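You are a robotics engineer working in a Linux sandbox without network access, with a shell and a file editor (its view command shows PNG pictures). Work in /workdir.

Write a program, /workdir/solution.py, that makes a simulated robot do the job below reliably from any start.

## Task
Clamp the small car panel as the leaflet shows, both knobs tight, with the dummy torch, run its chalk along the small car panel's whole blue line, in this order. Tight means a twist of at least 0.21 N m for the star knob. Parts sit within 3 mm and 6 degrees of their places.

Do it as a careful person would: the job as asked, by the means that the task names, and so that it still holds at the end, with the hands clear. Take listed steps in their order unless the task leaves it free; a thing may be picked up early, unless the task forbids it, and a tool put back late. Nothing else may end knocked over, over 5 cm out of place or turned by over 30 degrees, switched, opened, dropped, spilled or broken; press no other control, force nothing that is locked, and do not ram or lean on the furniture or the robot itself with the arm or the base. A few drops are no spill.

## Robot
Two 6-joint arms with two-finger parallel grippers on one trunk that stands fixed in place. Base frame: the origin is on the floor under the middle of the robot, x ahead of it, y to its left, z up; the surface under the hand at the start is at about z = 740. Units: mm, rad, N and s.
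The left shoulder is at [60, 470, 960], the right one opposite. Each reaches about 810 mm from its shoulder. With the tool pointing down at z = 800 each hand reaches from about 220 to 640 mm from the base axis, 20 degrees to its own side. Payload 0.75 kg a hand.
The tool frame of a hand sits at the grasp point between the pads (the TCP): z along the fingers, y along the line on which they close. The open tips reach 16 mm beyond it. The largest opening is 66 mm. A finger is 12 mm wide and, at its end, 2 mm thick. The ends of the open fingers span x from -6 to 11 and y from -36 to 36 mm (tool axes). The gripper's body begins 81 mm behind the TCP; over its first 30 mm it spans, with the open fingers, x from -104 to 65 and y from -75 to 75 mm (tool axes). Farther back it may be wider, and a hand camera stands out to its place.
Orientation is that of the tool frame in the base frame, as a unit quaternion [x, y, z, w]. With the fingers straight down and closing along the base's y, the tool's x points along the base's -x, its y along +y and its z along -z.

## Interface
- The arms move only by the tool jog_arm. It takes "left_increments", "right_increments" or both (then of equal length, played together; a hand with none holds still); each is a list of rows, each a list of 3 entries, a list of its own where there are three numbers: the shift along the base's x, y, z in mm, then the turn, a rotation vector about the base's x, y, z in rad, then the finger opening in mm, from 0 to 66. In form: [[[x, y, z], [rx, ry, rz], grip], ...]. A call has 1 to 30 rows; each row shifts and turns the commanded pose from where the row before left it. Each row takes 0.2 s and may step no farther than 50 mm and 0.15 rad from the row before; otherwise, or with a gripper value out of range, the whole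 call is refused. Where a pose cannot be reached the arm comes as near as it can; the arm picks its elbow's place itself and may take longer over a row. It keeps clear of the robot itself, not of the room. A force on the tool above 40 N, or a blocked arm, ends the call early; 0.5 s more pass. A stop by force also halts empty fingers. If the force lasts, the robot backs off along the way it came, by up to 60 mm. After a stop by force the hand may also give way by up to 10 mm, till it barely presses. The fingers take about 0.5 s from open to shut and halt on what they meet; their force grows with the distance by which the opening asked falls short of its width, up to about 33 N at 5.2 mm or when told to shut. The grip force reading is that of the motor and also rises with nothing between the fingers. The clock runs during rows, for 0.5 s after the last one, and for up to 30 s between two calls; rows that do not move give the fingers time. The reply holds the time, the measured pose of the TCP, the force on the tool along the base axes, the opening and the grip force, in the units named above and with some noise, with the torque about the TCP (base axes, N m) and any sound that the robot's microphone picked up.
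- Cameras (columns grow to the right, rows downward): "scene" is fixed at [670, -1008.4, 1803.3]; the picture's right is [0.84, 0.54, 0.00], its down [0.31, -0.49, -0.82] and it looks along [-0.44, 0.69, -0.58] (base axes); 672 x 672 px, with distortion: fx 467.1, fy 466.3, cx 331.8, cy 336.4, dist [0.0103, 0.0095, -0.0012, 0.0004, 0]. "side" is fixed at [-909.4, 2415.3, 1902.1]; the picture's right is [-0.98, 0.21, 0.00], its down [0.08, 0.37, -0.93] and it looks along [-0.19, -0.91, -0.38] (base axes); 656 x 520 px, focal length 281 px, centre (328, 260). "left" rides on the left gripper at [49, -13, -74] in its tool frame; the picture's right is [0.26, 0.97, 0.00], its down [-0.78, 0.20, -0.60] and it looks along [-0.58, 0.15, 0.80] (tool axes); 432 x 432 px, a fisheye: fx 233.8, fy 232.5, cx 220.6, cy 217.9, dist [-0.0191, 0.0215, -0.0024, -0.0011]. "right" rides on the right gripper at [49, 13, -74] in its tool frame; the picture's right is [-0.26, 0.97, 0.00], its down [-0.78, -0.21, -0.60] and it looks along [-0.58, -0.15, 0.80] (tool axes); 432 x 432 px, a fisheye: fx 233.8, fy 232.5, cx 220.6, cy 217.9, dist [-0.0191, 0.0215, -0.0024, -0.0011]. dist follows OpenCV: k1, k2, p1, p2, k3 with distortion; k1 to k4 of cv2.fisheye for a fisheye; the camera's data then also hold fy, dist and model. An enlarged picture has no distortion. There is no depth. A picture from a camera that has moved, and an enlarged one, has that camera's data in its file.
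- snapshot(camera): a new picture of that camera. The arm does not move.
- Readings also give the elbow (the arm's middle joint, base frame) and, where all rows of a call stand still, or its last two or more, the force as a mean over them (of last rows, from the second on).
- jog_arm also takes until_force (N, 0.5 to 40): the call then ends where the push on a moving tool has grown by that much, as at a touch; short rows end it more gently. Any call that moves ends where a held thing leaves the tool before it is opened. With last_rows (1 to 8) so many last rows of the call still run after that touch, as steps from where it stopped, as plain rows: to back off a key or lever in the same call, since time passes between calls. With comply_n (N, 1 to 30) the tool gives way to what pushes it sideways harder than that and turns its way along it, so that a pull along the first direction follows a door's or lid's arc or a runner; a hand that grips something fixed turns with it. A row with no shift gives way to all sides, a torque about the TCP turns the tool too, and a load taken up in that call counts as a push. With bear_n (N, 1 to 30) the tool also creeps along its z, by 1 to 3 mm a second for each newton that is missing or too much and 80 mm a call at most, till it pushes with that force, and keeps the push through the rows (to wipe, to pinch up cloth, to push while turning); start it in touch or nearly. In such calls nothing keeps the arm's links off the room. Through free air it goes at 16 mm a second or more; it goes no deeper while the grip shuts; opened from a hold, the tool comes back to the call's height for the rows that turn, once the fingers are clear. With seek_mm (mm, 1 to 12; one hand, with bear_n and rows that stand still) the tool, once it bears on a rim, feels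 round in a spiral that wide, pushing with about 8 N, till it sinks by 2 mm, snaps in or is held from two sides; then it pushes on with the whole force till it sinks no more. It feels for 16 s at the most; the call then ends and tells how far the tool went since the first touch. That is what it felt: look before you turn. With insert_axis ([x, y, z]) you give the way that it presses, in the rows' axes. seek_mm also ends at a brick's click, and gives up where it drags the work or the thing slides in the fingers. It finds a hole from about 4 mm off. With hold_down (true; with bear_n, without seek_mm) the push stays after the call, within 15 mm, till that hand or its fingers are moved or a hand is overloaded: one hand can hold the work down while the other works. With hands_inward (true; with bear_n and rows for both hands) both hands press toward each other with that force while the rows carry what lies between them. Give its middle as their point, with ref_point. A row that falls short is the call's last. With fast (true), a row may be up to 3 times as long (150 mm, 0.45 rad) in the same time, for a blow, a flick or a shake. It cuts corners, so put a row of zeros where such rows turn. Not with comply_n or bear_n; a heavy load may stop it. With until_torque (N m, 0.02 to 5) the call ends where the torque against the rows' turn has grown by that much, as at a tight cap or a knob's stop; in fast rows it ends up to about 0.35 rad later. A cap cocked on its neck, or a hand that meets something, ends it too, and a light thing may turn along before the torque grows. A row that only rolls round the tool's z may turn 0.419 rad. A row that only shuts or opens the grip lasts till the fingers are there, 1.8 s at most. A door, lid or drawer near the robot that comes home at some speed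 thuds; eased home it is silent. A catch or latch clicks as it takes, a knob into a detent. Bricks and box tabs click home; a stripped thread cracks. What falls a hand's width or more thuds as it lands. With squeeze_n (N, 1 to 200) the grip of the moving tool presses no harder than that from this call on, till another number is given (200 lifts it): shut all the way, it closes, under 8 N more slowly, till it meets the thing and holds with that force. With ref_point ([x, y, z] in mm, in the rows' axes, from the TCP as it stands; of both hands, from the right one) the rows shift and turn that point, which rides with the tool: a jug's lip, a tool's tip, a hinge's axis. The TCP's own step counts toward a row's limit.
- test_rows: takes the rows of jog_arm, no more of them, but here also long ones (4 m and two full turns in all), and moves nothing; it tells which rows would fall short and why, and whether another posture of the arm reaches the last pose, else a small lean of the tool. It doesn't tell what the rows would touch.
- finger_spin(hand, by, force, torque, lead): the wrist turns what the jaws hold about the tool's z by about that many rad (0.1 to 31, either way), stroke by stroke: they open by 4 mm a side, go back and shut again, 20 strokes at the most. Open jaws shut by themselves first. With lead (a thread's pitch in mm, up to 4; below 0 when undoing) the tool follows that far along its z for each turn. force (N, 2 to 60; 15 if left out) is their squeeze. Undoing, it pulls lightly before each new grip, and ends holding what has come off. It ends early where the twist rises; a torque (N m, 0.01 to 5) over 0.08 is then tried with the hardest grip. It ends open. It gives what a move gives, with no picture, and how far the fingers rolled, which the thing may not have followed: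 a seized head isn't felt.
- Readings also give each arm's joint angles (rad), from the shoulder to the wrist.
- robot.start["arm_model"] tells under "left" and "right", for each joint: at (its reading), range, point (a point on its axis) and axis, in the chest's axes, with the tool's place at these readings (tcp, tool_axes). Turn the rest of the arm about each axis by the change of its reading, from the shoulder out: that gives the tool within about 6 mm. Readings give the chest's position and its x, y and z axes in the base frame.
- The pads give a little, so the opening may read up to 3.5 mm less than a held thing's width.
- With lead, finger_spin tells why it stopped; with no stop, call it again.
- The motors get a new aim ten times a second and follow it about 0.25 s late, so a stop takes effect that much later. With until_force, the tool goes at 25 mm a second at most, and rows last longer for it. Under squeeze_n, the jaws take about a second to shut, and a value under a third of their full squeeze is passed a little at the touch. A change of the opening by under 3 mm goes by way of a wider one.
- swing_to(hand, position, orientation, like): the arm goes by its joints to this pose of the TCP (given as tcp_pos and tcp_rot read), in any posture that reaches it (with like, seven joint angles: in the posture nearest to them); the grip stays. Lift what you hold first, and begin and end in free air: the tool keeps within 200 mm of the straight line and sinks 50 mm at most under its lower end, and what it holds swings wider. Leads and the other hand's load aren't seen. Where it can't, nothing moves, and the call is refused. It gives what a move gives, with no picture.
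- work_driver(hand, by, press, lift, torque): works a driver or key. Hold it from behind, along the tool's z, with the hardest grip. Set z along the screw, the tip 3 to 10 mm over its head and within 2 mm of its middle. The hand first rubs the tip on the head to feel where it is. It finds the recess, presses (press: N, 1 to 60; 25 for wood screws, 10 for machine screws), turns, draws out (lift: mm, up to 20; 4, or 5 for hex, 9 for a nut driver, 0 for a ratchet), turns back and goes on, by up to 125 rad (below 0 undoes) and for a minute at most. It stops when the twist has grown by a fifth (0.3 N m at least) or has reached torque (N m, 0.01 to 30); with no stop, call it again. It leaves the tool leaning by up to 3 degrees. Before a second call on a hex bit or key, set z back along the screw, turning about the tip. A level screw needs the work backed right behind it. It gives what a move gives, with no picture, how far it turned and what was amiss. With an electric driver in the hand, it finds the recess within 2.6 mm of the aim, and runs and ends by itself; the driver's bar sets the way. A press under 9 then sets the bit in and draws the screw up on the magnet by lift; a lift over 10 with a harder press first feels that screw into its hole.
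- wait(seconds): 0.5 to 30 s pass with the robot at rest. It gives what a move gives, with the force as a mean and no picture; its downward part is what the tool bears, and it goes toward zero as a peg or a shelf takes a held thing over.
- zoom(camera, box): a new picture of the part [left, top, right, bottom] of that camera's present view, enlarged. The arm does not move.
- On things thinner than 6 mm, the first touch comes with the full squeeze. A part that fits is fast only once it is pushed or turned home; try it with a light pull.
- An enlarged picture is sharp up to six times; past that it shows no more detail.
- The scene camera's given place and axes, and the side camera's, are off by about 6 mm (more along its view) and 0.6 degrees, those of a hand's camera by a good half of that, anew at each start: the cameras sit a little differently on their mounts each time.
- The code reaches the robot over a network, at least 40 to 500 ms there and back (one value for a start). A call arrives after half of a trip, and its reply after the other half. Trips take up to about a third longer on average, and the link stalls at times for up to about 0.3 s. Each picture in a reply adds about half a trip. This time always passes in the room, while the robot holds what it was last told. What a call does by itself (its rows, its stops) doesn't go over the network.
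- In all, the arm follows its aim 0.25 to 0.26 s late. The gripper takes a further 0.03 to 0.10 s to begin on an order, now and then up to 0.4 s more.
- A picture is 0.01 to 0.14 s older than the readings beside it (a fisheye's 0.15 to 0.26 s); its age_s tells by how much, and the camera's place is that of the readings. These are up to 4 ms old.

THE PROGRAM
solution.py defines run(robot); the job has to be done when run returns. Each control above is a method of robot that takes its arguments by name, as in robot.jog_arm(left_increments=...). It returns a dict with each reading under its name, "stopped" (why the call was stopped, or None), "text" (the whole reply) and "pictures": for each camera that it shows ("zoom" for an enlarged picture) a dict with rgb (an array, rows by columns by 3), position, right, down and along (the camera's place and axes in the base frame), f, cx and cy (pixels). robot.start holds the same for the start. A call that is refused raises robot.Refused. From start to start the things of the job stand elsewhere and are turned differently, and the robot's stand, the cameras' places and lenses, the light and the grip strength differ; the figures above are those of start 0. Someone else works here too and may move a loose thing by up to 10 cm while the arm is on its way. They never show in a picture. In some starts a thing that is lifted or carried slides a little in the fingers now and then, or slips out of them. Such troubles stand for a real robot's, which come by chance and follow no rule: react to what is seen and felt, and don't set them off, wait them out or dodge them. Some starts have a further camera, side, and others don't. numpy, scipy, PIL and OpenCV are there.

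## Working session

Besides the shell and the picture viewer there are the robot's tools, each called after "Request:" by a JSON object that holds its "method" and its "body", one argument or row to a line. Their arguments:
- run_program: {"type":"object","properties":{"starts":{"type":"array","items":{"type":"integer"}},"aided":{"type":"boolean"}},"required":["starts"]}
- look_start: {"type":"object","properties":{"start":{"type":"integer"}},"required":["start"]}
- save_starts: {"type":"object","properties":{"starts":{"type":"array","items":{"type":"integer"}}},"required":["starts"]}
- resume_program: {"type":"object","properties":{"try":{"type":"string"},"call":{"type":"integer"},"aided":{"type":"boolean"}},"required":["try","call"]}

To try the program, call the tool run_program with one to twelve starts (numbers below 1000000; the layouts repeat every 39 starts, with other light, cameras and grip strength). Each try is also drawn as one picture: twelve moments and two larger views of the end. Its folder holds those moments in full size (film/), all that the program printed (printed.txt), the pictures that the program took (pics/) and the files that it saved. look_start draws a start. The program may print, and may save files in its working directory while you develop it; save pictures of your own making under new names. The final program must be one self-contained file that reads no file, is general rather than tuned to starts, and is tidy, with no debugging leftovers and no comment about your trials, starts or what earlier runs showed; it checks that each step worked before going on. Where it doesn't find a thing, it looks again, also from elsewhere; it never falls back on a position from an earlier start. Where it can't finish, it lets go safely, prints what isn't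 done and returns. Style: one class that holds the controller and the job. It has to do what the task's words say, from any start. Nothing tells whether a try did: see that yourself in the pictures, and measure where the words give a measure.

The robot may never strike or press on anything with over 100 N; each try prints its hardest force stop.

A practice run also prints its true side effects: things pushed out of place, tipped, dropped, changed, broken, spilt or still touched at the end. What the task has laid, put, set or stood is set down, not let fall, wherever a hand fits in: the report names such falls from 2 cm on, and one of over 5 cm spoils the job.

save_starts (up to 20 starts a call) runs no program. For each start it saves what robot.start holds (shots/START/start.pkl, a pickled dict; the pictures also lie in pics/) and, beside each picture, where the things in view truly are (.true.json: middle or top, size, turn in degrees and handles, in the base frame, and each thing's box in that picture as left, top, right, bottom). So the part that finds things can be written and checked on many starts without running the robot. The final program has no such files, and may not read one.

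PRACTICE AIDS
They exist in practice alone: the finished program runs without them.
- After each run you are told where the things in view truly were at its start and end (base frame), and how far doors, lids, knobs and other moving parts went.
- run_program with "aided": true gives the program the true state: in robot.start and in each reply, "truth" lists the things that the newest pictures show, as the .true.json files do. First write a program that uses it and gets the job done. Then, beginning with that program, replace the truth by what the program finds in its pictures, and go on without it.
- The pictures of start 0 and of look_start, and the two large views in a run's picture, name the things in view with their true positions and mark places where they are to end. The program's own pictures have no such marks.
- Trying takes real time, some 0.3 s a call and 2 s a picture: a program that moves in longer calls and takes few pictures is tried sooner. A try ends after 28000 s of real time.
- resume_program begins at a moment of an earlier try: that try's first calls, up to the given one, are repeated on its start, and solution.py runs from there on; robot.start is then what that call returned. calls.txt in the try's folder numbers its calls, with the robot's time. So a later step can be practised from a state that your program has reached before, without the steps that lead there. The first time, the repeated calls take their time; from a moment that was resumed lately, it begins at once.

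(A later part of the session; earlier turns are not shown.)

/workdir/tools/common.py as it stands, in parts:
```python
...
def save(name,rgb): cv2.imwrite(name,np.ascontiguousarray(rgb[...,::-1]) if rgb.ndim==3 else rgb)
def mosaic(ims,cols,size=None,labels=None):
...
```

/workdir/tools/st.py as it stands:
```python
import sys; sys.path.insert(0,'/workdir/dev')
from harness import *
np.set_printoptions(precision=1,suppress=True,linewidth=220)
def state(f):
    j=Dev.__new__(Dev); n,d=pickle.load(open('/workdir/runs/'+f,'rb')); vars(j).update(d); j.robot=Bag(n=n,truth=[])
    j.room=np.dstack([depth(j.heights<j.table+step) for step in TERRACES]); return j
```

```bash
cd /workdir && cat src/3_vision.py src/4_maps.py src/6_calib.py src/7_find.py
```

```text
# ---------------------------------------------------------------- pictures

def project(picture, points):
    """The pixels of points given in the base frame."""
    x, y, z = np.moveaxis(apply(inv(picture.pose), points), -1, 0)
    if picture.fisheye is None:
        scale = 1 / np.maximum(z, 1e-3)
    else:
        radius = np.hypot(x, y) + 1e-9
        angle = np.arctan2(radius, z)
        scale = angle * np.polyval(picture.fisheye, angle ** 2) / radius
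    return np.stack([x * scale, y * scale], -1) * picture.focal + picture.centre


def unproject(picture, pixels, z):
    """The points at a height that these pixels show."""
    flat = (np.asarray(pixels, float) - picture.centre) / picture.focal
    if picture.fisheye is not None:
        angle = radius = norm(flat, axis=-1, keepdims=True) + 1e-9
        for _ in range(5):
            angle = radius / np.polyval(picture.fisheye, angle ** 2)
        flat = flat * np.tan(angle) / radius
    rays = flat @ picture.pose[:3, :2].T + picture.pose[:3, 2]
    return picture.pose[:3, 3] + rays * (z - picture.pose[2, 3]) / np.minimum(rays[..., 2:], -1e-3)


def framed(picture, pixels):
    inside = ((pixels > 4) & (pixels < np.array(picture.image.shape[1::-1]) - 5)).all(-1)
    if picture.fisheye is not None:
        inside &= norm((pixels - picture.centre) / picture.focal, axis=-1) < 0.99
    return inside


def sample(image, pixels, method=cv2.INTER_LINEAR):
    return cv2.remap(image, pixels.astype(np.float32), None, method, borderMode=cv2.BORDER_REPLICATE)


def hidden(eye, points, form, pose, margin):
    """Which points a shape hides from the eye."""
    eye, points = apply(inv(pose), eye), apply(inv(pose), points)
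    result = np.zeros(len(points), bool)
    for planes in form.solids:
        rate = (points - eye) @ planes[:, :3].T
        cut = (margin - planes[:, :3] @ eye - planes[:, 3]) / np.where(np.abs(rate) < 1e-9, 1e-9, rate)
        result |= np.where(rate < 0, cut, 0).max(1, initial=0) < np.where(rate >= 0, cut, 1).min(1, initial=1)
    return result


def outline(form, eye):
    """A shape's edges, with the sides of its cones as they look from the eye."""
    pieces = [form.edges]
    for x, y, z0, z1, r0, r1 in form.cones:
        ratio = (r0 + (r1 - r0) * (eye[2] - z0) / (z1 - z0)) / (np.hypot(eye[0] - x, eye[1] - y) + 1e-9)
        for side in (-1, 1) if abs(ratio) < 1 else ():
            angle = np.arctan2(eye[1] - y, eye[0] - x) + side * np.arccos(ratio)
            marks = apply(shift(x, y) @ turn(Z, angle), np.linspace([r0, 0, z0], [r1, 0, z1], int(z1 - z0) + 2))
            pieces.append(np.stack([marks[:-1], marks[1:]], 1))
    return np.concatenate(pieces)


def visible(picture, form, pose, screens=()):
    """The bits of a shape's edges that a picture should show; screens are (shape, pose) pairs that may hide them."""
    eye = picture.pose[:3, 3]
    pieces = outline(form, apply(inv(pose), eye))
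    points = apply(pose, pieces.mean(1))
    keep = np.flatnonzero(framed(picture, project(picture, points)))
    keep = keep[~hidden(eye, points[keep], form, pose, -0.1)]
    for screen in [*picture.screens, *screens]:
        keep = keep[~hidden(eye, points[keep], *screen, 0.7)]
    ends = project(picture, apply(pose, pieces[keep]))
    along = ends[:, 1] - ends[:, 0]
    length = norm(along, axis=1) + 1e-9
    return Bag(pieces=pieces[keep], points=pieces[keep].mean(1), pixels=ends.mean(1), weight=np.minimum(length / 3, 1),
               normals=along[:, ::-1] * [-1, 1] / length[:, None])


def edge_peaks(picture, bits, reach):
    """Where the picture has edges along each bit's normal, and how plain they are (0 to 1)."""
    steps = np.arange(-reach - 2, reach + 3)
    lines = bits.pixels[:, None] + steps[:, None] * bits.normals[:, None]
    along = bits.normals[:, None, ::-1] * [1, -1]
    values = sum(sample(picture.image, lines + side * along, cv2.INTER_CUBIC) for side in (-1, 0, 1)) / 3
    slope = norm(values[:, 2:] - values[:, :-2], axis=2) / 2
    before, here, after = slope[:, :-2], slope[:, 1:-1], slope[:, 2:]
    peak = (here >= before) & (here > after) & (here > 2)
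    places = steps[2:-2] + peak * 0.5 * (before - after) / np.minimum(before - 2 * here + after, -1e-6)
    return places, peak * here ** 2 / (here ** 2 + 36)


def drift(picture, bits, pose):
    """How far each bit has moved along its normal at a pose, and the slope of that for the pose's six freedoms."""
    probes = bits.points + np.vstack([np.zeros(3), 0.01 * np.eye(3)])[:, None]
    moved = ((project(picture, apply(pose, probes)) - bits.pixels) * bits.normals).sum(-1)
    slope = 100 * (moved[1:] - moved[0]).T
    return moved[0], np.c_[slope, np.cross(bits.points, slope)]


def fit(pictures, form, guess, doubt, blurs, screens=(), start=None):
    """Move a shape till its edges lie on those in the pictures, forgiving first wide and then narrow misses (mm).

    Gives the pose, its covariance, the share of the edges that were found and how many that is.
    """
    pose = guess if start is None else start
    prior = inv(doubt)
    for blur in blurs:
        views = []
        for picture in pictures:
            bits = visible(picture, form, pose, screens)
            if len(bits.points):
                distance = np.median(norm(apply(pose, bits.points) - picture.pose[:3, 3], axis=1))
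                width = np.clip(blur * picture.focal[0] / distance, 1, 16)
                views.append((picture, bits, width, *edge_peaks(picture, bits, int(2.5 * width + 1))))
        for _ in range(3):
            stiffness, pull = prior.copy(), -prior @ untwist(inv(guess) @ pose)
            found = sought = 1e-9
            for picture, bits, width, places, plainness in views:
                moved, slope = drift(picture, bits, pose)
                misses = places - moved[:, None]
                merits = plainness * np.exp(-0.5 * (misses / width) ** 2)
                best = np.arange(len(merits)), merits.argmax(1)
                weight = bits.weight * merits[best]
                stiffness += slope.T @ (slope * weight[:, None]) / (0.7 * width) ** 2
                pull += slope.T @ (weight * misses[best]) / (0.7 * width) ** 2
                found += weight.sum()
                sought += bits.weight.sum()
            pose = pose @ twist(np.linalg.solve(stiffness, pull))
    return Bag(pose=pose, doubt=inv(stiffness), score=found / (sought + 2), found=found)


def grain(picture):
    """For each pixel, the direction of its edge (as a doubled angle), scaled by how plain the edge is."""
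    if picture.grain is None:
        smooth = cv2.GaussianBlur(picture.image, (0, 0), 0.8)
        gx, gy = cv2.Sobel(smooth, -1, 1, 0) / 8, cv2.Sobel(smooth, -1, 0, 1) / 8
        xx, xy, yy = (gx * gx).sum(2), (gx * gy).sum(2), (gy * gy).sum(2)
        picture.grain = np.dstack([xx - yy, 2 * xy]) / (xx + yy + 25)[..., None]
    return picture.grain


def rate(picture, form, pose, moves, screens=()):
    """How well a shape matches a picture after each of many small moves in its own frame."""
    bits = visible(picture, form, pose, screens)
    if len(bits.points) < 8:
        return np.zeros(len(moves))
    some = slice(None, None, len(bits.points) // 120 + 1)
    first, second = (project(picture, apply(pose @ moves, bits.pieces[some, end])) for end in (0, 1))
    dx, dy = np.moveaxis(second - first, -1, 0)
    seen = sample(grain(picture), (first + second) / 2)
    match = (seen[..., 0] * (dy * dy - dx * dx) - seen[..., 1] * 2 * dx * dy) / (dx * dx + dy * dy + 1e-9)
    return match @ bits.weight[some] / (bits.weight[some].sum() + 1)


def distance_to(form, pose, points):
    """How far points lie outside a shape, at least."""
    points = apply(inv(pose), points)
    result = norm(points - form.middle, axis=-1) - form.radius
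    near = result < 70
    result[near] = np.min([(points[near] @ planes[:, :3].T + planes[:, 3]).max(1) for planes in form.solids], 0)
    return result


# ---------------------------------------------------------------- the bench from above

CELL = 2.0
TERRACES = np.r_[0:30:5, 40:260:20]
MAP_X, MAP_Y = np.meshgrid(np.arange(180, 900, CELL), np.arange(-700, 720, CELL))


def cell_of(points):
    """The map's (row, column) indices of points."""
    index = np.round((np.asarray(points)[..., :2] - [MAP_X[0, 0], MAP_Y[0, 0]]) / CELL).astype(int)
    return np.clip(index[..., 1], 0, MAP_X.shape[0] - 1), np.clip(index[..., 0], 0, MAP_X.shape[1] - 1)


def depth(mask):
    """How far each cell lies within a mask."""
    return CELL * np.minimum(cv2.distanceTransform(np.uint8(mask), cv2.DIST_L2, 5), 999)


def grown(mask, margin):
    return depth(mask == 0) <= margin if margin >= 0 else depth(mask) > -margin


def hull_of(mask):
    """The convex hull of a mask, without its specks and hairs."""
    mask = cv2.morphologyEx(np.uint8(mask), cv2.MORPH_OPEN, np.ones((3, 3)))
    _, labels, stats, _ = cv2.connectedComponentsWithStats(mask)
    points = cv2.findNonZero(mask * (stats[labels, cv2.CC_STAT_AREA] > 800))
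    return cv2.fillConvexPoly(0 * mask, cv2.convexHull(points), 1) > 0


def open_view(picture):
    """1 for the pixels that the fingers leave free."""
    rows, columns = picture.image.shape[:2]
    mask = framed(picture, np.dstack(np.meshgrid(range(columns), range(rows)))) > silhouette(picture, *picture.screens[0])
    return cv2.erode(np.float32(mask), np.ones((5, 5)))


def from_above(picture, layers, z):
    """Layers of a picture laid out on the map at a height, and how well the picture shows each cell."""
    points = np.dstack([MAP_X, MAP_Y, np.full(MAP_X.shape, z)])
    pixels = project(picture, points)
    rays = picture.pose[:3, 3] - points
    return sample(layers, pixels), sample(open_view(picture), pixels) * (rays[..., 2] / norm(rays, axis=2)) ** 4


def overlay(pictures, layers, z):
    views = [from_above(picture, layer, z) for picture, layer in zip(pictures, layers)]
    total = sum(np.atleast_3d(values) * weight[..., None] for values, weight in views)
    return total / (sum(weight for _, weight in views)[..., None] + 0.01)


def tint(colours):
    """Log ratios of red to green and of green to blue, and log brightness."""
    red, green, blue = np.moveaxis(np.log(colours + 8), -1, 0)
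    return np.stack([red - green, green - blue, (red + green + blue) / 3], -1)


def coloured(picture, name):
    """1 for the pixels of a colour. Tints count from that of the jig's plate, in units of the wood's yellowness."""
    if picture.hues is None:
        picture.hues = (tint(picture.image)[..., :2] - picture.arm.cast) / picture.arm.warmth
    red, yellow = picture.hues[..., 0], picture.hues[..., 1]
    window = np.ones((int(picture.focal[0] / 8),) * 2)
    warmer = cv2.morphologyEx(cv2.blur(yellow, (3, 3)), cv2.MORPH_TOPHAT, window)
    return np.float32(dict(wood=(np.abs(yellow - 1.05) < 0.4) & (np.abs(red - 0.52 * yellow) < 0.22),
                           blue=(yellow < -0.4) & (red < -0.2),
                           grey=(np.abs(yellow - 0.15) < 0.5) & (np.abs(red) < 0.35),
                           yellow=(yellow > 0.9) & (yellow - 1.9 * red > 0.55),
                           gold=(yellow + warmer > 2.1) & (red > 0.25 * yellow),
                           amber=(yellow > 1.7) & (red < 0.36 * yellow),
                           red=red - 0.52 * yellow > 1.3)[name])


def silhouette(picture, form, pose):
    mask = np.zeros(picture.image.shape[:2], np.uint8)
    for corners in form.hulls:
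        pixels = np.clip(project(picture, apply(pose, corners)), -9999, 9999)
        cv2.fillConvexPoly(mask, cv2.convexHull(pixels.round().astype(np.int32)), 1)
    return mask


def contrast(picture, kind, pose, screens):
    """How much more of a part's colour lies within its silhouette than just round it."""
    free = open_view(picture)
    for screen in screens:
        free *= 1 - silhouette(picture, *screen)
    inner = silhouette(picture, SHAPES[kind], pose)
    pixels = picture.focal[0] / norm(pose[:3, 3] - picture.pose[:3, 3])
    distance = cv2.distanceTransform(1 - inner, cv2.DIST_L2, 3)
    outer = (distance > 1 + pixels) & (distance < 3 + 6 * pixels)
    colour = coloured(picture, PARTS[kind].colour)
    within, without = ((colour * free * zone).sum() / ((free * zone).sum() + 1) for zone in (inner, outer))
    return within - without


def patch(width, length, yaw, size):
    """A map kernel that is 1 inside a turned rectangle."""
    x, y = np.meshgrid(*[np.arange(-size, size + 1) * CELL] * 2)
    across, along = x * np.cos(yaw) + y * np.sin(yaw), y * np.cos(yaw) - x * np.sin(yaw)
    return np.float32((np.abs(across) <= width / 2) & (np.abs(along) <= length / 2))


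def rectangles(mask, width, length, border, count, allowed=True):
    """The poses (at height 0) where a rectangle best fills a mask while a border round it stays out."""
    size = int((np.hypot(width, length) / 2 + 1.5 * border) / CELL)
    yaws = around(72)[:36] if width != length else [0.0]
    best, best_yaw = np.full(mask.shape, -1.0), np.zeros(mask.shape)
    for yaw in yaws:
        inner = patch(width, length, yaw, size)
        outer = patch(width + 2 * border, length + 2 * border, yaw, size) - inner
        score = cv2.filter2D(np.float32(mask), -1, inner / inner.sum() - outer / outer.sum())
        best_yaw[score > best] = yaw
        best = np.maximum(best, score)
    poses, best = [], best * allowed
    while len(poses) < count and best.max() > 0.06:
        cell = np.unravel_index(best.argmax(), best.shape)
        poses.append(shift(MAP_X[cell], MAP_Y[cell]) @ turn(Z, best_yaw[cell]))
        local = apply(inv(poses[-1]), np.dstack([MAP_X, MAP_Y, 0 * MAP_X]))
        best[(np.abs(local[..., 0]) < width) & (np.abs(local[..., 1]) < max(0.7 * length, width))] = 0
    return poses


    # ------------------------------------------------------------ calibration

    @staticmethod
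    def find_mount(arm, pictures):
        """Find where a camera sits on its hand from where the fingertips show."""
        nominal = arm.mount
        doubt = spread(3, 0.005, nominal)
        hand = np.eye(4)
        for blurs, trust in (((6, 4, 2.5, 1.5), 0.2), ((2, 1, 0.5, 0.2), 1)):
            stiffness, pull = inv(doubt), np.zeros(6)
            for picture in pictures:
                view = Bag(**{**vars(picture), 'pose': nominal, 'screens': []})
                result = fit([view], finger_shape(picture.opening), np.eye(4), doubt, blurs, start=hand)
                weight = trust * result.score ** 8
                stiffness += weight * (inv(result.doubt) - inv(doubt))
                pull += weight * inv(result.doubt) @ untwist(result.pose)
            hand = twist(np.linalg.solve(stiffness, pull))
        arm.mount = inv(hand) @ nominal

    def sight_jig(self, picture, jig):
        """Fit the jig in a picture, allowing for what is still unknown about the arm and about its place."""
        arm = self.register(picture).arm
        tool = picture.pose @ inv(arm.mount)
        first = 0 if arm is self.arms[0] else 8
        effect = np.zeros((6, 20))
        effect[[0, 1, 2, 5], range(16, 20)] = 1
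        for column, other in enumerate(true_tool(arm, picture.read, arm.flaws + 1e-5 * np.eye(8))):
            effect[:, first + column] = untwist(inv(jig) @ tool @ inv(other) @ jig) / 1e-5
        doubt = effect @ self.doubt @ effect.T + spread(1, 0.005, inv(jig) @ tool)
        blur = np.clip(2 * np.sqrt(doubt[0, 0] + doubt[1, 1]), 4, 16)
        result = fit([picture], SHAPES['jig'], jig, doubt, np.geomspace(blur, 0.8, 8))
        result.effect, result.prior, result.guess = effect, doubt, jig
        return result

    def learn(self, sight):
        """Improve both arms' flaws and the jig's pose by one sight of the jig (a Kalman update)."""
        gain = self.doubt @ sight.effect.T @ inv(sight.prior)
        change = gain @ untwist(inv(sight.guess) @ sight.pose)
        self.doubt = self.doubt - gain @ (sight.prior - sight.doubt) @ gain.T
        for arm, part in zip(self.arms, change[:16].reshape(2, 8)):
            arm.flaws = arm.flaws + part
        self.jig = sight.guess @ shift(*change[16:19]) @ turn(Z, change[19])

    def view_of(self, picture, kind, pose):
        """How much of a thing's edges a picture shows, in pixels."""
        return 3 * visible(picture, SHAPES[kind], pose).weight.sum()

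    def find_jig(self, pictures):
        """Look for a grey plate of the jig's size, and take it if the jig's edges are there."""
        grey = [np.float32(norm(tint(picture.image)[..., :2], axis=2) < 0.16) for picture in pictures]
        mask = overlay(pictures, grey, self.table + PLATE)[..., 0]
        sights = []
        for place in rectangles(mask, 300, 210, 30, 2):
            place = shift(z=self.table) @ place
            for picture in sorted(pictures, key=lambda picture: -self.view_of(picture, 'jig', place))[:2]:
                sights += [self.sight_jig(picture, place @ turn(Z, yaw)) for yaw in (0, np.pi)]
        self.trace('jig', [round(s.score, 2) for s in sights])  #DBG
        best = max(sights, key=lambda sight: sight.score, default=None)
        if best is None or best.score < 0.55:
            return False
        self.learn(best)
        return True

    def calibrate(self, picture):
        if self.view_of(self.register(picture), 'jig', self.jig) > 350:
            sight = self.sight_jig(picture, self.jig)
            miss = untwist(inv(self.jig) @ sight.pose)
            self.trace('calib', picture.arm.name, round(sight.score, 2), int(sight.found), round(miss @ inv(sight.prior) @ miss, 1), miss * [1, 1, 1, 1e3, 1e3, 1e3])  #DBG
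            if sight.score > 0.55 and miss @ inv(sight.prior) @ miss < 30:
                self.learn(sight)

    def learn_colours(self, arm, pictures):
        plate, bench = [], []
        for picture in pictures:
            tints, free = tint(picture.image)[..., :2], open_view(picture) > 0
            plate.append(tints[free & (silhouette(picture, SHAPES['jig'], self.jig) > 0)])
            bench.append(tints[free])
        arm.cast = np.median(np.vstack(plate), 0)
        yellowness = np.vstack(bench)[:, 1] - arm.cast[1]
        arm.warmth = np.median(yellowness[yellowness > 0.14])

    def trace(self, *words):  #DBG
        print(*words)  #DBG

    # ------------------------------------------------------------ finding things

    def solids(self, *ignored):
        """The (shape, pose) pairs of the jig and of the known things that no hand holds."""
        skip = [*ignored, *(arm.held for arm in self.arms)]
        return [(SHAPES['jig'], self.jig)] + [(SHAPES[thing.kind], self.pose_of(thing)) for thing in self.things
                                              if not any(thing is other for other in skip)]

    def pose_of(self, thing):
        return thing.pose if thing.seat is None else self.jig @ thing.seat

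    def screens(self, picture, point, *ignored):
        """The solids that may stand between a camera and what lies round a point."""
        line = np.linspace(point, picture.pose[:3, 3], 12)
        return [(form, pose) for form, pose in self.solids(*ignored)
                if norm(line - apply(pose, form.middle), axis=1).min() < form.radius + 90]

    @staticmethod
    def spot(picture, thing, reach, sway, screens):
        """Fit a loose thing that rests within a reach (mm) and a sway (rad) of its pose."""
        form, way = SHAPES[thing.kind], PARTS[thing.kind].stances[thing.stance]
        guess = settled(thing)
        step = max(2 * norm(guess[:3, 3] - picture.pose[:3, 3]) / picture.focal[0], reach / 8)
        x, y, yaw = grid(*(np.linspace(-half, half, 2 * int(half / pitch) + 1) * (half >= pitch) for half, pitch in
                           ((reach, step), (reach, step), (min(sway, way.period / 2), 1.5 * step / form.radius))))
        moves = inv(way.rest) @ shift(x, y) @ turn(Z, yaw) @ way.rest
        guess = guess @ moves[rate(picture, form, guess, moves, screens).argmax()]
        doubt = spread([3, 3, 1.5], [0.5 / form.radius, 0.5 / form.radius, 0.1 if way.period else 0.001], inv(way.rest))
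        return fit([picture], form, guess, doubt, np.geomspace(max(step, 1.5), 0.35, 5), screens)

    def examine(self, pictures, kind, number, place):
        """Fit a part in a stance at a proposed place, in the pictures that show it best, and judge its merit."""
        form, way = SHAPES[kind], PARTS[kind].stances[number]
        middle = apply(place @ way.rest, form.middle)
        views = []
        for picture in pictures:
            screens = self.screens(picture, middle)
            ray = picture.pose[:3, 3] - middle
            size = visible(picture, form, place @ way.rest, screens).weight.sum()
            if size > 10:
                views.append((size * ray[2] / norm(ray) ** 2, picture, screens))
        views = sorted(views, key=lambda view: -view[0])[:3]
        best = Bag(merit=0)
        for yaw in (0, np.pi)[:1 + (way.period > np.pi)] if views else ():
            thing = Bag(kind=kind, stance=number, pose=place @ turn(Z, yaw) @ way.rest, seat=None, failed=[])
            merits = []
            for _, picture, screens in views:
                sight = self.spot(picture, thing, *((7, 0) if merits else (14, 9 / form.radius)), screens)
                if not merits:
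                    thing.pose = sight.pose
                share = contrast(picture, kind, sight.pose, screens) / (0.08 if kind == 'torch' else 0.5)
                merits.append(sight.score * np.clip(share, 0, 1))
            thing.merit = np.average(merits, weights=[view[0] for view in views])
            best = max(best, thing, key=lambda one: one.merit)
        return best

    def search(self, pictures, kind):
        """The parts of a kind that the pictures show and that are not known yet, the likeliest first."""
        layers = [coloured(picture, PARTS[kind].colour) for picture in pictures]
        allowed = self.bench & ~self.built_up & ~self.footprints(self.solids()[1:], 2)
        found = []
        for number, way in enumerate(PARTS[kind].stances):
            mask = overlay(pictures, layers, self.table + 3 + way.height)[..., 0]
            for place in rectangles(mask, *way.size, 10, 4 if max(way.size) > 50 else 8, allowed):
                place = shift(z=self.ground[cell_of(place[:2, 3])]) @ place
                found.append(self.examine(pictures, kind, number, place))
        kept = []
        self.cands = found  #DBG
        self.trace('search', kind, *[(c.pose[:2, 3].round().tolist(), c.stance, round(float(c.merit), 2)) for c in found if c.merit > .4])  #DBG
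        for thing in sorted(found, key=lambda thing: -thing.merit):
            if thing.merit > 0.5 and all(norm(self.middle(thing) - self.middle(other)) > 20 for other in kept):
                kept.append(thing)
        return kept

    def middle(self, thing):
        return apply(self.pose_of(thing), SHAPES[thing.kind].middle)

    @staticmethod
    def footprints(solids, margin):
        mask = np.zeros(MAP_X.shape, np.uint8)
        for form, pose in solids:
            rows, columns = cell_of(apply(pose, form.corners))
            cv2.fillConvexPoly(mask, cv2.convexHull(np.c_[columns, rows]), 1)
        return grown(mask, margin)

    def map_ground(self, pictures):
        """Map the bench, the trays on it, and the cells where either shows bare."""
        wood, blue = (overlay(pictures, [coloured(picture, name) for picture in pictures], self.table + z)[..., 0]
                      for name, z in (('wood', 0), ('blue', 7)))
        self.bare = wood + blue > 0.3
        self.bench = np.maximum.accumulate(np.maximum.accumulate(hull_of(wood > 0.6)[::-1], 0), 1)[::-1]
        self.built_up = np.zeros(MAP_X.shape, bool)
        self.trays = np.zeros(MAP_X.shape, bool)
        count, labels, stats, _ = cv2.connectedComponentsWithStats(np.uint8((blue > 0.4) & self.bench))
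        for label in range(1, count):
            if stats[label, cv2.CC_STAT_AREA] * CELL ** 2 > 15000:
                self.trays |= hull_of(labels == label)
        self.ground = self.table + 5.0 * self.trays + PLATE * self.footprints(self.solids()[:1], 0)

    def map_heights(self):
        """How high the bench may be built up at each cell: tray rims, and clutter as steep as it is wide."""
        rims = self.trays & (depth(self.trays) < 9)
        clutter = grown(self.bench, -30) & ~self.bare & ~self.trays & ~self.footprints(self.solids(), 7)
        self.built_up = grown(grown(grown(grown(clutter, -2), 12), -40), 30)
        self.heights = (self.ground + 5.0 * rims + np.clip(2 * (depth(clutter) - CELL), 0, 25)
                        + np.minimum(4 * depth(self.built_up), 250))
        self.room = np.dstack([depth(self.heights < self.table + step) for step in TERRACES])

    def missing(self, kind):
        return PARTS[kind].count - sum(thing.kind == kind for thing in self.things)

    def take_stock(self, pictures):
        """Find the parts that are missing, as far as the pictures show them."""
        for kind in PARTS:
            if self.missing(kind):
                found = self.search(pictures, kind)[:self.missing(kind)]
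                self.things += found
                if found and kind == 'torch' and not found[0].stance:
                    self.things = [thing for thing in self.things if thing.kind != 'holder']
                    self.things.append(Bag(kind='holder', pose=upright(found[0].pose), seat=None))
                self.map_heights()
```

```bash
cd /workdir && cat dev/harness.py solution.py build.sh tools/ed.py tools/r.sh; ls tools; ls runs | tail -12
```

```text
import sys,os,pickle,time,traceback,json,glob
sys.path[:0]=['/workdir/dev','/workdir/tools']
import job
from job import *
from common import save,mosaic
cv2.setNumThreads(1)
class Proxy:
    def __init__(s,robot): s.r=robot; s.start=robot.start; s.Refused=robot.Refused; s.n=0; s.rgb=None; s.truth=[]
    def __getattr__(s,name):
        def call(**k):
            s.n+=1; o=getattr(s.r,name)(**k)
            if o.get('pictures'): s.rgb=list(o['pictures'].values())[0]['rgb']
            if o.get('truth'): s.truth=o['truth']
            if o.get('stopped'): print('   [%d] STOP'%s.n,name,o['stopped'])
            if o.get('sound') or o.get('sounds'): print('   [%d] SOUND'%s.n,o.get('sound') or o.get('sounds'))
            return o
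        return call
class Dev(Job):
    keep=True
    def trace(s,*w): print('%d %.0f'%(s.robot.n,s.readings['time']),*w)
    def picture(s,arm,box=None):
        p=Job.picture(s,arm,box); p.rgb=s.robot.rgb; p.n=s.robot.n; return p
    def show(s,tag,pictures,form,sight,screens):
        os.makedirs('dbg',exist_ok=True)
        for p in pictures:
            sc=648/p.rgb.shape[0]; f='dbg/%04d.jpg'%p.n
            im=getattr(p,'drawn',None)
            if im is None: im=p.drawn=cv2.resize(p.rgb,None,fx=sc,fy=sc,interpolation=cv2.INTER_CUBIC)
            for x,y in (visible(p,form,sight.pose,screens).pixels+0.5)*sc-0.5: cv2.circle(im,(int(round(x*16)),int(round(y*16))),9,(255,0,255) if tag=='seat' else (0,255,0),-1,cv2.LINE_AA,4)
            cv2.putText(im,'%d %s %.2f'%(p.n,tag,sight.score),(4,40 if tag=='seat' else 20),0,.6,(255,255,0),2)
            save(f,im)
        if s.keep:
            slim=[Bag(**{**vars(p),'image':None,'grain':None,'hues':None,'drawn':None,'screens':None}) for p in pictures]
            name=[k for k,v in SHAPES.items() if v is form]
            pickle.dump(dict(pictures=slim,kind=name[0] if name else 'assembly',sight=sight,things=s.things,jig=s.jig,truth=s.robot.truth),open('dbg/%04d_%s.pkl'%(pictures[0].n,tag),'wb'))
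    def mark(s,name):
        s.readings.update(s.robot.wait(seconds=0.5))
        pickle.dump((s.robot.n,{k:v for k,v in vars(s).items() if k not in('robot','room','cands')}),open('mark_%s.pkl'%name,'wb'))
        print('MARK',name,'call',s.robot.n,file=sys.__stdout__); s.trace('MARK',name,'real %.0f cpu %.0f'%(time.time()-T0,time.process_time()))
def begin(robot,state=None):
    global T0; T0=time.time()
    sys.stdout=open('log.txt','w',buffering=1); np.set_printoptions(precision=1,suppress=True,linewidth=200)
    p=Proxy(robot)
    if state is None: return Dev(p)
    j=Dev.__new__(Dev); p.n,d=pickle.load(open('/workdir/runs/'+state,'rb')); vars(j).update(d); j.robot=p
    j.room=np.dstack([depth(j.heights<j.table+step) for step in TERRACES])
    print('resume: time',robot.start.get('time'),'saved',j.readings['time'])
    return j
def steps(j,todo):
    try:
        for name,f in todo: f(); j.mark(name)
    except Exception: traceback.print_exc(file=sys.stdout); print(traceback.format_exc().splitlines()[-1],file=sys.__stdout__); j.mark('error')
import sys; sys.path.insert(0,'/workdir/dev')
from harness import *
def run(robot):
    j=begin(robot)
    todo=[('survey',j.survey)]+[(k+str(i+1),lambda k=k:j.mount(k)) for k in list(SEATS)[:6] for i in range(PARTS[k].count)]
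    todo+=[('tight%d'%(i+1),lambda i=i:j.tighten([t for t in j.things if t.kind=='knob'][i])) for i in range(2)]+[('chalk',j.chalk_line)]
    steps(j,todo)
cd /workdir; cat src/[0-9]*.py > dev/job.py
def sub(path,*pairs):
    path='/workdir/'+path; s=open(path).read()
    for a,b in zip(pairs[::2],pairs[1::2]):
        assert s.count(a)==1,(path,s.count(a),a)
        s=s.replace(a,b)
    open(path,'w').write(s)
def cut(path,a,b,new):
    path='/workdir/'+path
    s=open(path).read(); i=s.index(a); k=s.index(b,i) if b else len(s); open(path,'w').write(s[:i]+new+s[k:])
# lines of a run's log between two call numbers
awk -v a=$2 -v b=$3 '$1+0>=a && $1+0<=b' /workdir/runs/$1/log.txt | grep -E "${4:-.}" | cut -c1-${5:-150}
__pycache__
blk.py
common.py
ed.py
fitfinger.py
fitjig.py
fitparts.py
fittorch.py
fric.py
fric2.py
fric3.py
hv.py
ins.py
ins2.py
kinerr1.py
kinerr2.py
kinerr3.py
l.sh
ls_truth.py
m.py
off.py
r.sh
sm.py
st.py
t1.py
t2.py
t3.py
t4.py
t5.py
t6.py
tr.py
025_start11
026_start11
027_start11
028_start11
029_start1
029_start15
029_start17
029_start3
029_start4
029_start5
029_start7
029_start8
```

```bash
cd /workdir && grep -h "inspect" runs/029_*/log.txt | awk '{$1="";$2="";print}' | sort | cut -c1-80; grep -h "turned\|stroke plan" runs/029_start3/log.txt runs/029_start15/log.txt | cut -c1-150 | head -30
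```

```text
  inspect collar 0.58 [-1. 0.4 2.1 1.5 -0.3 -0.1]
  inspect collar 0.64 [-1.5 1.8 0.4 0.3 -0. -0.4]
  inspect collar 0.69 [-0.7 0.7 -0.6 -0.8 0.4 -0.2]
  inspect collar 0.69 [-1.7 0.7 -0.7 0.7 -0.5 -0.2]
  inspect collar 0.71 [-0.4 0.3 0. -0. -0.9 0.6]
  inspect collar 0.72 [-0.5 0.4 -2.1 -0.1 -0.5 0.9]
  inspect knob 0.77 [-1.5 0.4 -0.4 0.1 -0.4 0. ]
  inspect knob 0.78 [-1.6 -0.8 1.3 -0.6 -0.5 -0.7]
  inspect knob 0.79 [-0.8 0.7 -0.3 -0.4 -0.3 0.8]
  inspect knob 0.8 [-1.3 -1. 0.9 -0.2 -0.5 -2.1]
  inspect knob 0.81 [-1.5 -0.4 0.7 0.4 -0.4 0.8]
  inspect knob 0.84 [-1. 1.1 -0. 0. -0.3 0.4]
  inspect panel 0.85 [ 1.1 -0.4 -0.6 -0.7 -0.1 -0.3]
  inspect panel 0.89 [-1.7 -1.2 -0. -0.2 0.1 -0.8]
  inspect panel 0.9 [ 1.1 0.6 -1.6 0.1 -0.4 -0.2]
  inspect pin 0.37 [-0.4 0.6 -2.5 -0.3 0.1 -0.1]
  inspect pin 0.43 [-1.7 -0.4 1.4 0.9 0.8 -0.1]
  inspect pin 0.58 [ 2.5 1.9 1.8 0.1 -0.1 0. ]
  inspect pin 0.58 [-0.5 -0.7 1.6 0.7 0.3 0. ]
  inspect pin 0.61 [-0.2 -0.6 0.8 0.1 -1.5 -0.2]
  inspect pin 0.62 [ 0. 1.3 1.6 0.9 -1. -0.2]
  inspect pin 0.62 [-1.8 -0.6 1.6 0.1 -1.3 -0.3]
  inspect pin 0.66 [ 0.1 -0. -0.7 -1. -1.9 -0.4]
  inspect rail 0.79 [ 0.9 0.1 0.6 -0.4 -0.5 -0. ]
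  inspect rail 0.82 [-1. -0.4 -0.6 -0.6 -0. 0.1]
  inspect rail 0.86 [ 1.5 0.5 0.9 0.2 -0.5 0.2]
  inspect rail 0.88 [-0.6 2.4 2.2 -0.4 -0.4 -0. ]
  inspect rail 0.89 [ 0.2 1.7 -0.8 0.7 0.1 -0.1]
  inspect rail 0.89 [ 0.5 -0.6 0.3 -0.8 0.3 -0.1]
  inspect rail 0.89 [ 1. 0.2 0.6 0.4 -0.2 -0. ]
  inspect rail 0.9 [ 0.1 0.8 -2.6 1.9 -0.1 0. ]
  inspect rail 0.9 [-0.1 -0.4 -0.3 0.1 0.3 -0.2]
  inspect rail 0.9 [-0.1 0.3 -0.6 0.1 -0.1 -0.1]
  inspect rail 0.9 [-1. -1.5 -1. -0.1 -0.1 -0.2]
  inspect rail 0.91 [ 0.7 0.9 -1.5 0.3 -0. -0.2]
  inspect rail 0.91 [ 0.9 0.9 -0.6 0.5 -0.3 -0.1]
  inspect rail 0.91 [-0.3 -0.5 -0.1 -0.4 0.1 0. ]
  inspect strap 0.71 [ 0.8 0.8 -0.8 1.5 -0.8 -0.1]
  inspect strap 0.76 [-0.3 -0.2 0.4 -1.7 -0.2 0. ]
  inspect strap 0.82 [-0.4 0.4 -1.2 0. -0.5 -0.1]
  inspect strap 0.83 [ 0.3 1.2 -1.7 0.3 -0.2 -0.1]
  inspect strap 0.83 [-0.7 -0.1 -0.5 -0.8 -0.4 0.5]
  inspect strap 0.89 [-0.6 -0.6 -0.3 -1.4 -1.2 0.1]
635 948 stroke plan left 3.4 120 tilt 34
643 968   turned [ 1.   2.2 -1.4] -120 [-10.4   5.4   3.4] [0.25, -0.23, 0.07] 31.4 [(-164.0, 815.0), (-150.0, 816.0)]
648 982   turned [0.8 0.9 0. ] -120 [-10.2   5.7   4.9] [0.16, 0.15, 0.07] 31.6 [(75.0, 815.0), (-150.0, 816.0)]
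653 996   turned [ 0.9  1.5 -0.6] -120 [-11.2   5.5   4.4] [0.17, -0.04, 0.11] 31.2 [(-45.0, 814.0), (-150.0, 816.0)]
658 1010   turned [ 1.   1.1 -0.3] -120 [-9.   5.1  2.7] [0.14, -0.38, 0.11] 31.4 [(-165.0, 814.0), (-150.0, 816.0)]
663 1024   turned [ 0.7  0.1 -0.1] -121 [-12.1   6.1   4. ] [0.09, -0.38, 0.11] 31.0 [(74.0, 814.0), (-150.0, 816.0)]
668 1037   turned [0.8 0.6 0.1] -120 [-8.3  3.3  2.2] [0.11, 0.07, 0.08] 31.3 [(-45.0, 813.0), (-150.0, 816.0)]
673 1051   turned [ 0.9  0.1 -1.4] -120 [-8.4  3.1  0.2] [0.19, -0.18, 0.09] 31.4 [(-165.0, 813.0), (-150.0, 816.0)]
678 1066   turned [ 0.7  0.6 -1. ] -120 [-11.    6.3   2.3] [0.08, -0.38, 0.09] 31.1 [(74.0, 812.0), (-150.0, 816.0)]
683 1079   turned [ 0.8  0.3 -1.6] -120 [-9.   3.5  3.1] [0.12, -0.05, 0.11] 31.4 [(-46.0, 812.0), (-150.0, 816.0)]
688 1093   turned [ 1.1 -0.1 -2. ] -120 [-10.7   5.1   2.1] [0.08, -0.14, 0.09] 31.4 [(-165.0, 811.0), (-150.0, 816.0)]
693 1107   turned [ 0.5 -1.2 -1.4] -120 [-7.5  3.3  1.7] [-0.18, -0.1, 0.08] 31.2 [(75.0, 811.0), (-150.0, 816.0)]
698 1122   turned [ 0.8 -1.4 -2.6] -120 [-7.   2.3  1.2] [-0.23, -0.11, 0.05] 31.5 [(-46.0, 811.0), (-150.0, 816.0)]
703 1136   turned [ 0.6 -0.1 -2. ] -120 [-6.8  1.9  1.9] [0.2, -0.13, 0.06] 31.2 [(-165.0, 810.0), (-150.0, 816.0)]
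708 1151   turned [ 0.8 -0.7 -2.3] -120 [-7.5  4.   2.2] [-0.23, -0.17, 0.06] 31.0 [(75.0, 810.0), (-150.0, 816.0)]
713 1165   turned [ 0.7 -0.4 -2. ] -120 [-6.7  1.8  2. ] [-0.07, 0.06, 0.1] 31.3 [(-44.0, 809.0), (-150.0, 816.0)]
718 1179   turned [ 0.6 -1.1 -2.3] -120 [-5.9  1.4  2.1] [0.12, -0.24, 0.06] 31.0 [(-164.0, 809.0), (-150.0, 816.0)]
723 1194   turned [ 0.7 -0.2 -3. ] -120 [-7.8  3.9  3. ] [-0.14, -0.09, 0.1] 31.4 [(76.0, 809.0), (-150.0, 816.0)]
728 1209   turned [ 0.7 -0.7 -3.1] -120 [-7.1  1.6  1.4] [0.09, -0.34, 0.16] 31.4 [(-44.0, 808.0), (-150.0, 816.0)]
733 1220   turned [ 1.8  1.1 -3. ] -14 [-0.3  2.5 -3.6] [-0.09, -0.31, -0.32] 31.4 [(-58.0, 808.0), (-150.0, 816.0)]
739 1231   turned [ 4.4 -3.3 18. ] -12 [-4.   4.4  1. ] [-0.01, -0.05, -0.07] 0.1 [(-73.0, 808.0), (-150.0, 816.0)]
744 1238   turned [ 4.6 -4.3 16.9] -11 [-4.9  5.4  0. ] [0.03, -0.03, -0.05] 0.1 [(-73.0, 808.0), (-150.0, 816.0)]
749 1245   turned [-0.4  0.4  7.2] -1 [-3.   4.9 -2.5] [0.0, 0.07, -0.3] 31.1 [(-73.0, 808.0), (-150.0, 816.0)]
755 1256   turned [ 5.3 -1.8 15.6] -16 [-4.6  3.7  1.6] [0.02, 0.02, -0.04] 0.0 [(-76.0, 808.0), (-150.0, 816.0)]
760 1263   turned [-0.4  0.1  6.4] -1 [-4.7  4.2 -1.3] [-0.02, 0.06, -0.38] 31.1 [(-76.0, 808.0), (-150.0, 816.0)]
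766 1276   turned [-2.1  0.6  8. ] -28 [-10.    4.    5.8] [0.42, 0.25, 0.41] 30.6 [(-78.0, 808.0), (-150.0, 816.0)]
771 1283   turned [0.5 0.8 7.3] -5 [-4.2  4.8 -2.1] [-0.01, -0.05, -0.34] 31.5 [(-78.0, 808.0), (-150.0, 816.0)]
777 1296   turned [ 3.4 -4.5 14.7] -23 [-0.6  1.7  0.1] [-0.04, -0.03, -0.06] 0.1 [(-79.0, 808.0), (-150.0, 816.0)]
653 884 stroke plan right 3.1 120 tilt 29
661 902   turned [-0.7  2.4 -1.6] -120 [-7.7 -5.6  1.6] [-0.06, 0.08, 0.1] 31.0 [(161.0, 815.0), (11.0, 816.0)]
```

```bash
cd /workdir && cat tools/tr.py tools/m.py tools/sm.py; sed -n 1,25p tools/fittorch.py; cat tools/t4.py
```

```text
# truth of the held thing vs. estimate, for the pickles of a run between two calls
from st import *
d,a,b,name=sys.argv[1],int(sys.argv[2]),int(sys.argv[3]),sys.argv[4]
for f in sorted(glob.glob(f'/workdir/runs/{d}/dbg/*.pkl')):
    n=int(os.path.basename(f)[:4])
    if a<=n<=b:
        D=pickle.load(open(f,'rb'))
        if D['kind'] not in SHAPES: continue
        m=apply(D['sight'].pose,SHAPES[D['kind']].middle); T=[t for t in D['truth'] if name in t['name']]
        t=min(T,key=lambda t:norm(m-t['centre'])) if T else {}
        print(os.path.basename(f),m,round(np.degrees(lean(D['sight'].pose)),1),*[t.get(k) for k in('centre','yaw','tilt','foot_top_z')])
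import sys; from common import *
d=sys.argv[1]; cols=int(sys.argv[2]); size=int(sys.argv[3]); ims=[]
files=sorted(glob.glob(f'/workdir/runs/{d}/dbg/*.jpg'))
for a in sys.argv[4:]:
    lo,hi=(a.split('-')*2)[:2]
    ims+=[cv2.imread(f)[...,::-1] for f in files if int(lo)<=int(f[-8:-4])<=int(hi)]
save('/workdir/tmp/a.png',mosaic(ims,cols,size))
# one line per run: plan (arm, tilt/cost) and heights after each peck
import sys,re,glob
for d in sorted(glob.glob('/workdir/runs/%s_*'%sys.argv[1]),key=lambda d:int(d.split('start')[1])):
    o=[d.split('start')[1]+':']
    for l in open(d+'/log.txt'):
        w=l.split(); b=re.findall(r'\[([^\]]*)\]',l)
        if '== plan' in l: o.append('| %s%s%s/%s%s'%(w[4][:3],w[5][0].upper(),w[8],w[6],'>' if w[-1]=='False' else ''))
        elif 'inserted' in l: o.append('%.0f'%float(b[0].split()[2]))
        elif ' inspect ' in l and b:
            v=[float(x) for x in b[0].split()]
            if float(w[4])<.55 or max(map(abs,v[:3]))>3: o.append('INSPECT %s %s'%(w[4],v[:3]))
        elif ' guide ' in l and float(w[3])<.5: o.append('GUIDE'+w[3])
        elif 'STOP' in l: o.append('STOP'+w[0])
        elif 'tight:' in l: o.append('| tight '+' '.join(w[3:]))
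        elif 'chalked' in l and w[0].isdigit(): o.append('blue%d'%w[4].count('.'))
        elif 'again' in l or 'Error' in l and 'raise' not in l or l.startswith(('Not','Done')): o.append('{%s}'%l.strip()[:60])
        if w and w[0].isdigit(): last=w[1]
    print(*o,'t='+last)
from st import *
def revive(f):
    d=pickle.load(open('/workdir/runs/'+f,'rb'))
    for p in d['pictures']: p.image=cv2.GaussianBlur(np.float32(p.rgb),(0,0),.8); Job.register(p)
    return d
def form(a,r0,b,r1,c,d,R,Rb,z0,z1):
    return shape(cone(0,0,0,a,.8,r0)+cone(0,0,a,b,r0,r0)+cone(0,0,b,c,r1,R)+cone(0,0,c,128.5,R,R)+ring(0,0,0,.8)+ring(0,0,a,r0)+ring(0,0,b,r1)+ring(0,0,d,R)+ring(0, 0, 128.5, R) + ring(0, 0, 130, R-1.5)+ ring(0, 0, z0, Rb) + ring(0, 0, z1, Rb))
if __name__=='__main__':
  D=[revive(f[len('/workdir/runs/'):]) for f in sorted(glob.glob('/workdir/runs/027_start11/dbg/*.pkl'))[-3:]]
  x=np.array([3.2,2.9,13,3.9,40.6,51,12.5,12.5,112.3,122.2])
  def sc(x,bl=(1,.5,.3,.2)):
    return [fit(d['pictures'],form(*x),d['sight'].pose,spread(5,[.05,.05,.001]),bl) for d in D]
  for it in range(6):
    for d,s in zip(D,sc(x,(4,3,2,1,.5,.3))): d['sight']=s
    for k,st in enumerate([.4,.1,.5,.15,.7,.5,.1,.1,.4,.4]):
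        opts=[x+np.eye(10)[k]*st*m for m in (-1,0,1)]
        v=[sum(s.score for s in sc(o)) for o in opts]; x=opts[int(np.argmax(v))]
    print(x.round(2).tolist(),max(v))
  for d,s in zip(D,sc(x)): print(s.score,s.pose[:3,3],s.pose[:3,2]*57,apply(inv(d['pictures'][0].screens[0][1])@s.pose,[0,0,105]),[t for t in d['truth'] if 'torch' in t['name']])
from off import *
def world(s):
    class R: start=load_start(s)
    j=Job(R); tr=truth(s); j.trace=lambda *w:0
    get=lambda n:[t for t in tr if t['name']==n]
    j.jig=true_pose(get('trim jig')[0])
    for t in tr:
        if t['name'] in KIND: j.things.append(Bag(kind=KIND[t['name']],pose=true_pose(t),seat=None,stance=0,failed=[]))
        if t['name']=='dummy torch': j.things.append(Bag(kind='holder',pose=true_pose(t),seat=None))
    fp=lambda ts: j.footprints([(Bag(corners=level(box(-t['size'][0]/2,t['size'][0]/2,-t['size'][1]/2,t['size'][1]/2),0)),true_pose(t)) for t in ts],0)
    j.trays=fp(get('blue clamp tray')+get('blue panel tray')); j.bare=~fp(get('jig leaflet'))
    j.bench=MAP_X>min(t.pose[0,3] for t in j.things)-35
    j.ground=740+5.0*j.trays+PLATE*j.footprints(j.solids()[:1],0); j.map_heights()
    return j
def tilt_of(h): return np.degrees(-np.arcsin(h[2,0]))
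if __name__=='__main__':
  for s in map(int,sys.argv[1:]):
    j=world(s); t0=time.time(); out=[]
    for kind,seat in list(SEATS.items())[:6]:
        sides=[1,-1][:PARTS[kind].count]
        while sides:
            loose=[t for t in j.things if t.kind==kind and t.seat is None]
            if not loose: out.append(kind+'?'); break
            T=np.array([j.jig@shift(*np.multiply(seat.place,[sd,1,1])) for sd in sides])
            T=(T[:,None]@spins(kind)).reshape(-1,4,4)
            for leaning in (0,1):
                p=min((j.plan(t,T,seat.entry+12,leaning) for t in loose),key=lambda p:p.cost)
                if p.cost<8: break
            if not np.isfinite(p.cost): out.append(kind.upper()+'!!'); loose[0].seat=shift(*np.multiply(seat.place,[sides.pop(),1,1])); continue
            out.append('%s:%s%.0f/%.0f%s'%(kind[:2],p.arm.name[0].upper(),tilt_of(p.hold),p.cost,('~%.2f'%p.hold[2,1] if abs(p.hold[2,1])>.01 else '')+('' if p.direct else '>')))
            if p.direct:
                p.thing.seat=inv(j.jig)@p.goal; sides.remove(1 if p.thing.seat[0,3]>-50 else -1)
                if kind=='knob':
                    p.thing.pose=p.goal; j.trace=lambda *w:out.append(str(w[1:]).replace('np.float64',''))
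                    try: j.plan_stroke(p.thing)
                    except RuntimeError: out.append('STROKE!!')
            else: p.thing.pose=p.goal
    print(s,'%.0fs'%(time.time()-t0),*out,flush=True)
```

```bash
cd /workdir && grep "inspect pin" runs/029_*/log.txt | cut -c1-90; cd tools; python3 - <<'E'
from common import *
import re,glob
ims=[]
for f in sorted(glob.glob('/workdir/runs/029_*/log.txt')):
    for l in open(f):
        if 'inspect pin' in l:
            im=cv2.imread(f[:-7]+'dbg/%04d.jpg'%int(l.split()[0]))[...,::-1]; ims.append(im[60:420,144:504])
save('/workdir/tmp/a.png',mosaic(ims,4,330))
E
```

```text
runs/029_start15/log.txt:202 297 inspect pin 0.62 [ 0.   1.3  1.6  0.9 -1.  -0.2]
runs/029_start15/log.txt:239 340 inspect pin 0.37 [-0.4  0.6 -2.5 -0.3  0.1 -0.1]
runs/029_start3/log.txt:216 340 inspect pin 0.58 [-0.5 -0.7  1.6  0.7  0.3  0. ]
runs/029_start3/log.txt:255 396 inspect pin 0.61 [-0.2 -0.6  0.8  0.1 -1.5 -0.2]
runs/029_start5/log.txt:205 325 inspect pin 0.43 [-1.7 -0.4  1.4  0.9  0.8 -0.1]
runs/029_start7/log.txt:243 378 inspect pin 0.58 [ 2.5  1.9  1.8  0.1 -0.1  0. ]
runs/029_start7/log.txt:291 447 inspect pin 0.66 [ 0.1 -0.  -0.7 -1.  -1.9 -0.4]
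runs/029_start8/log.txt:217 292 inspect pin 0.62 [-1.8 -0.6  1.6  0.1 -1.3 -0.3]
```

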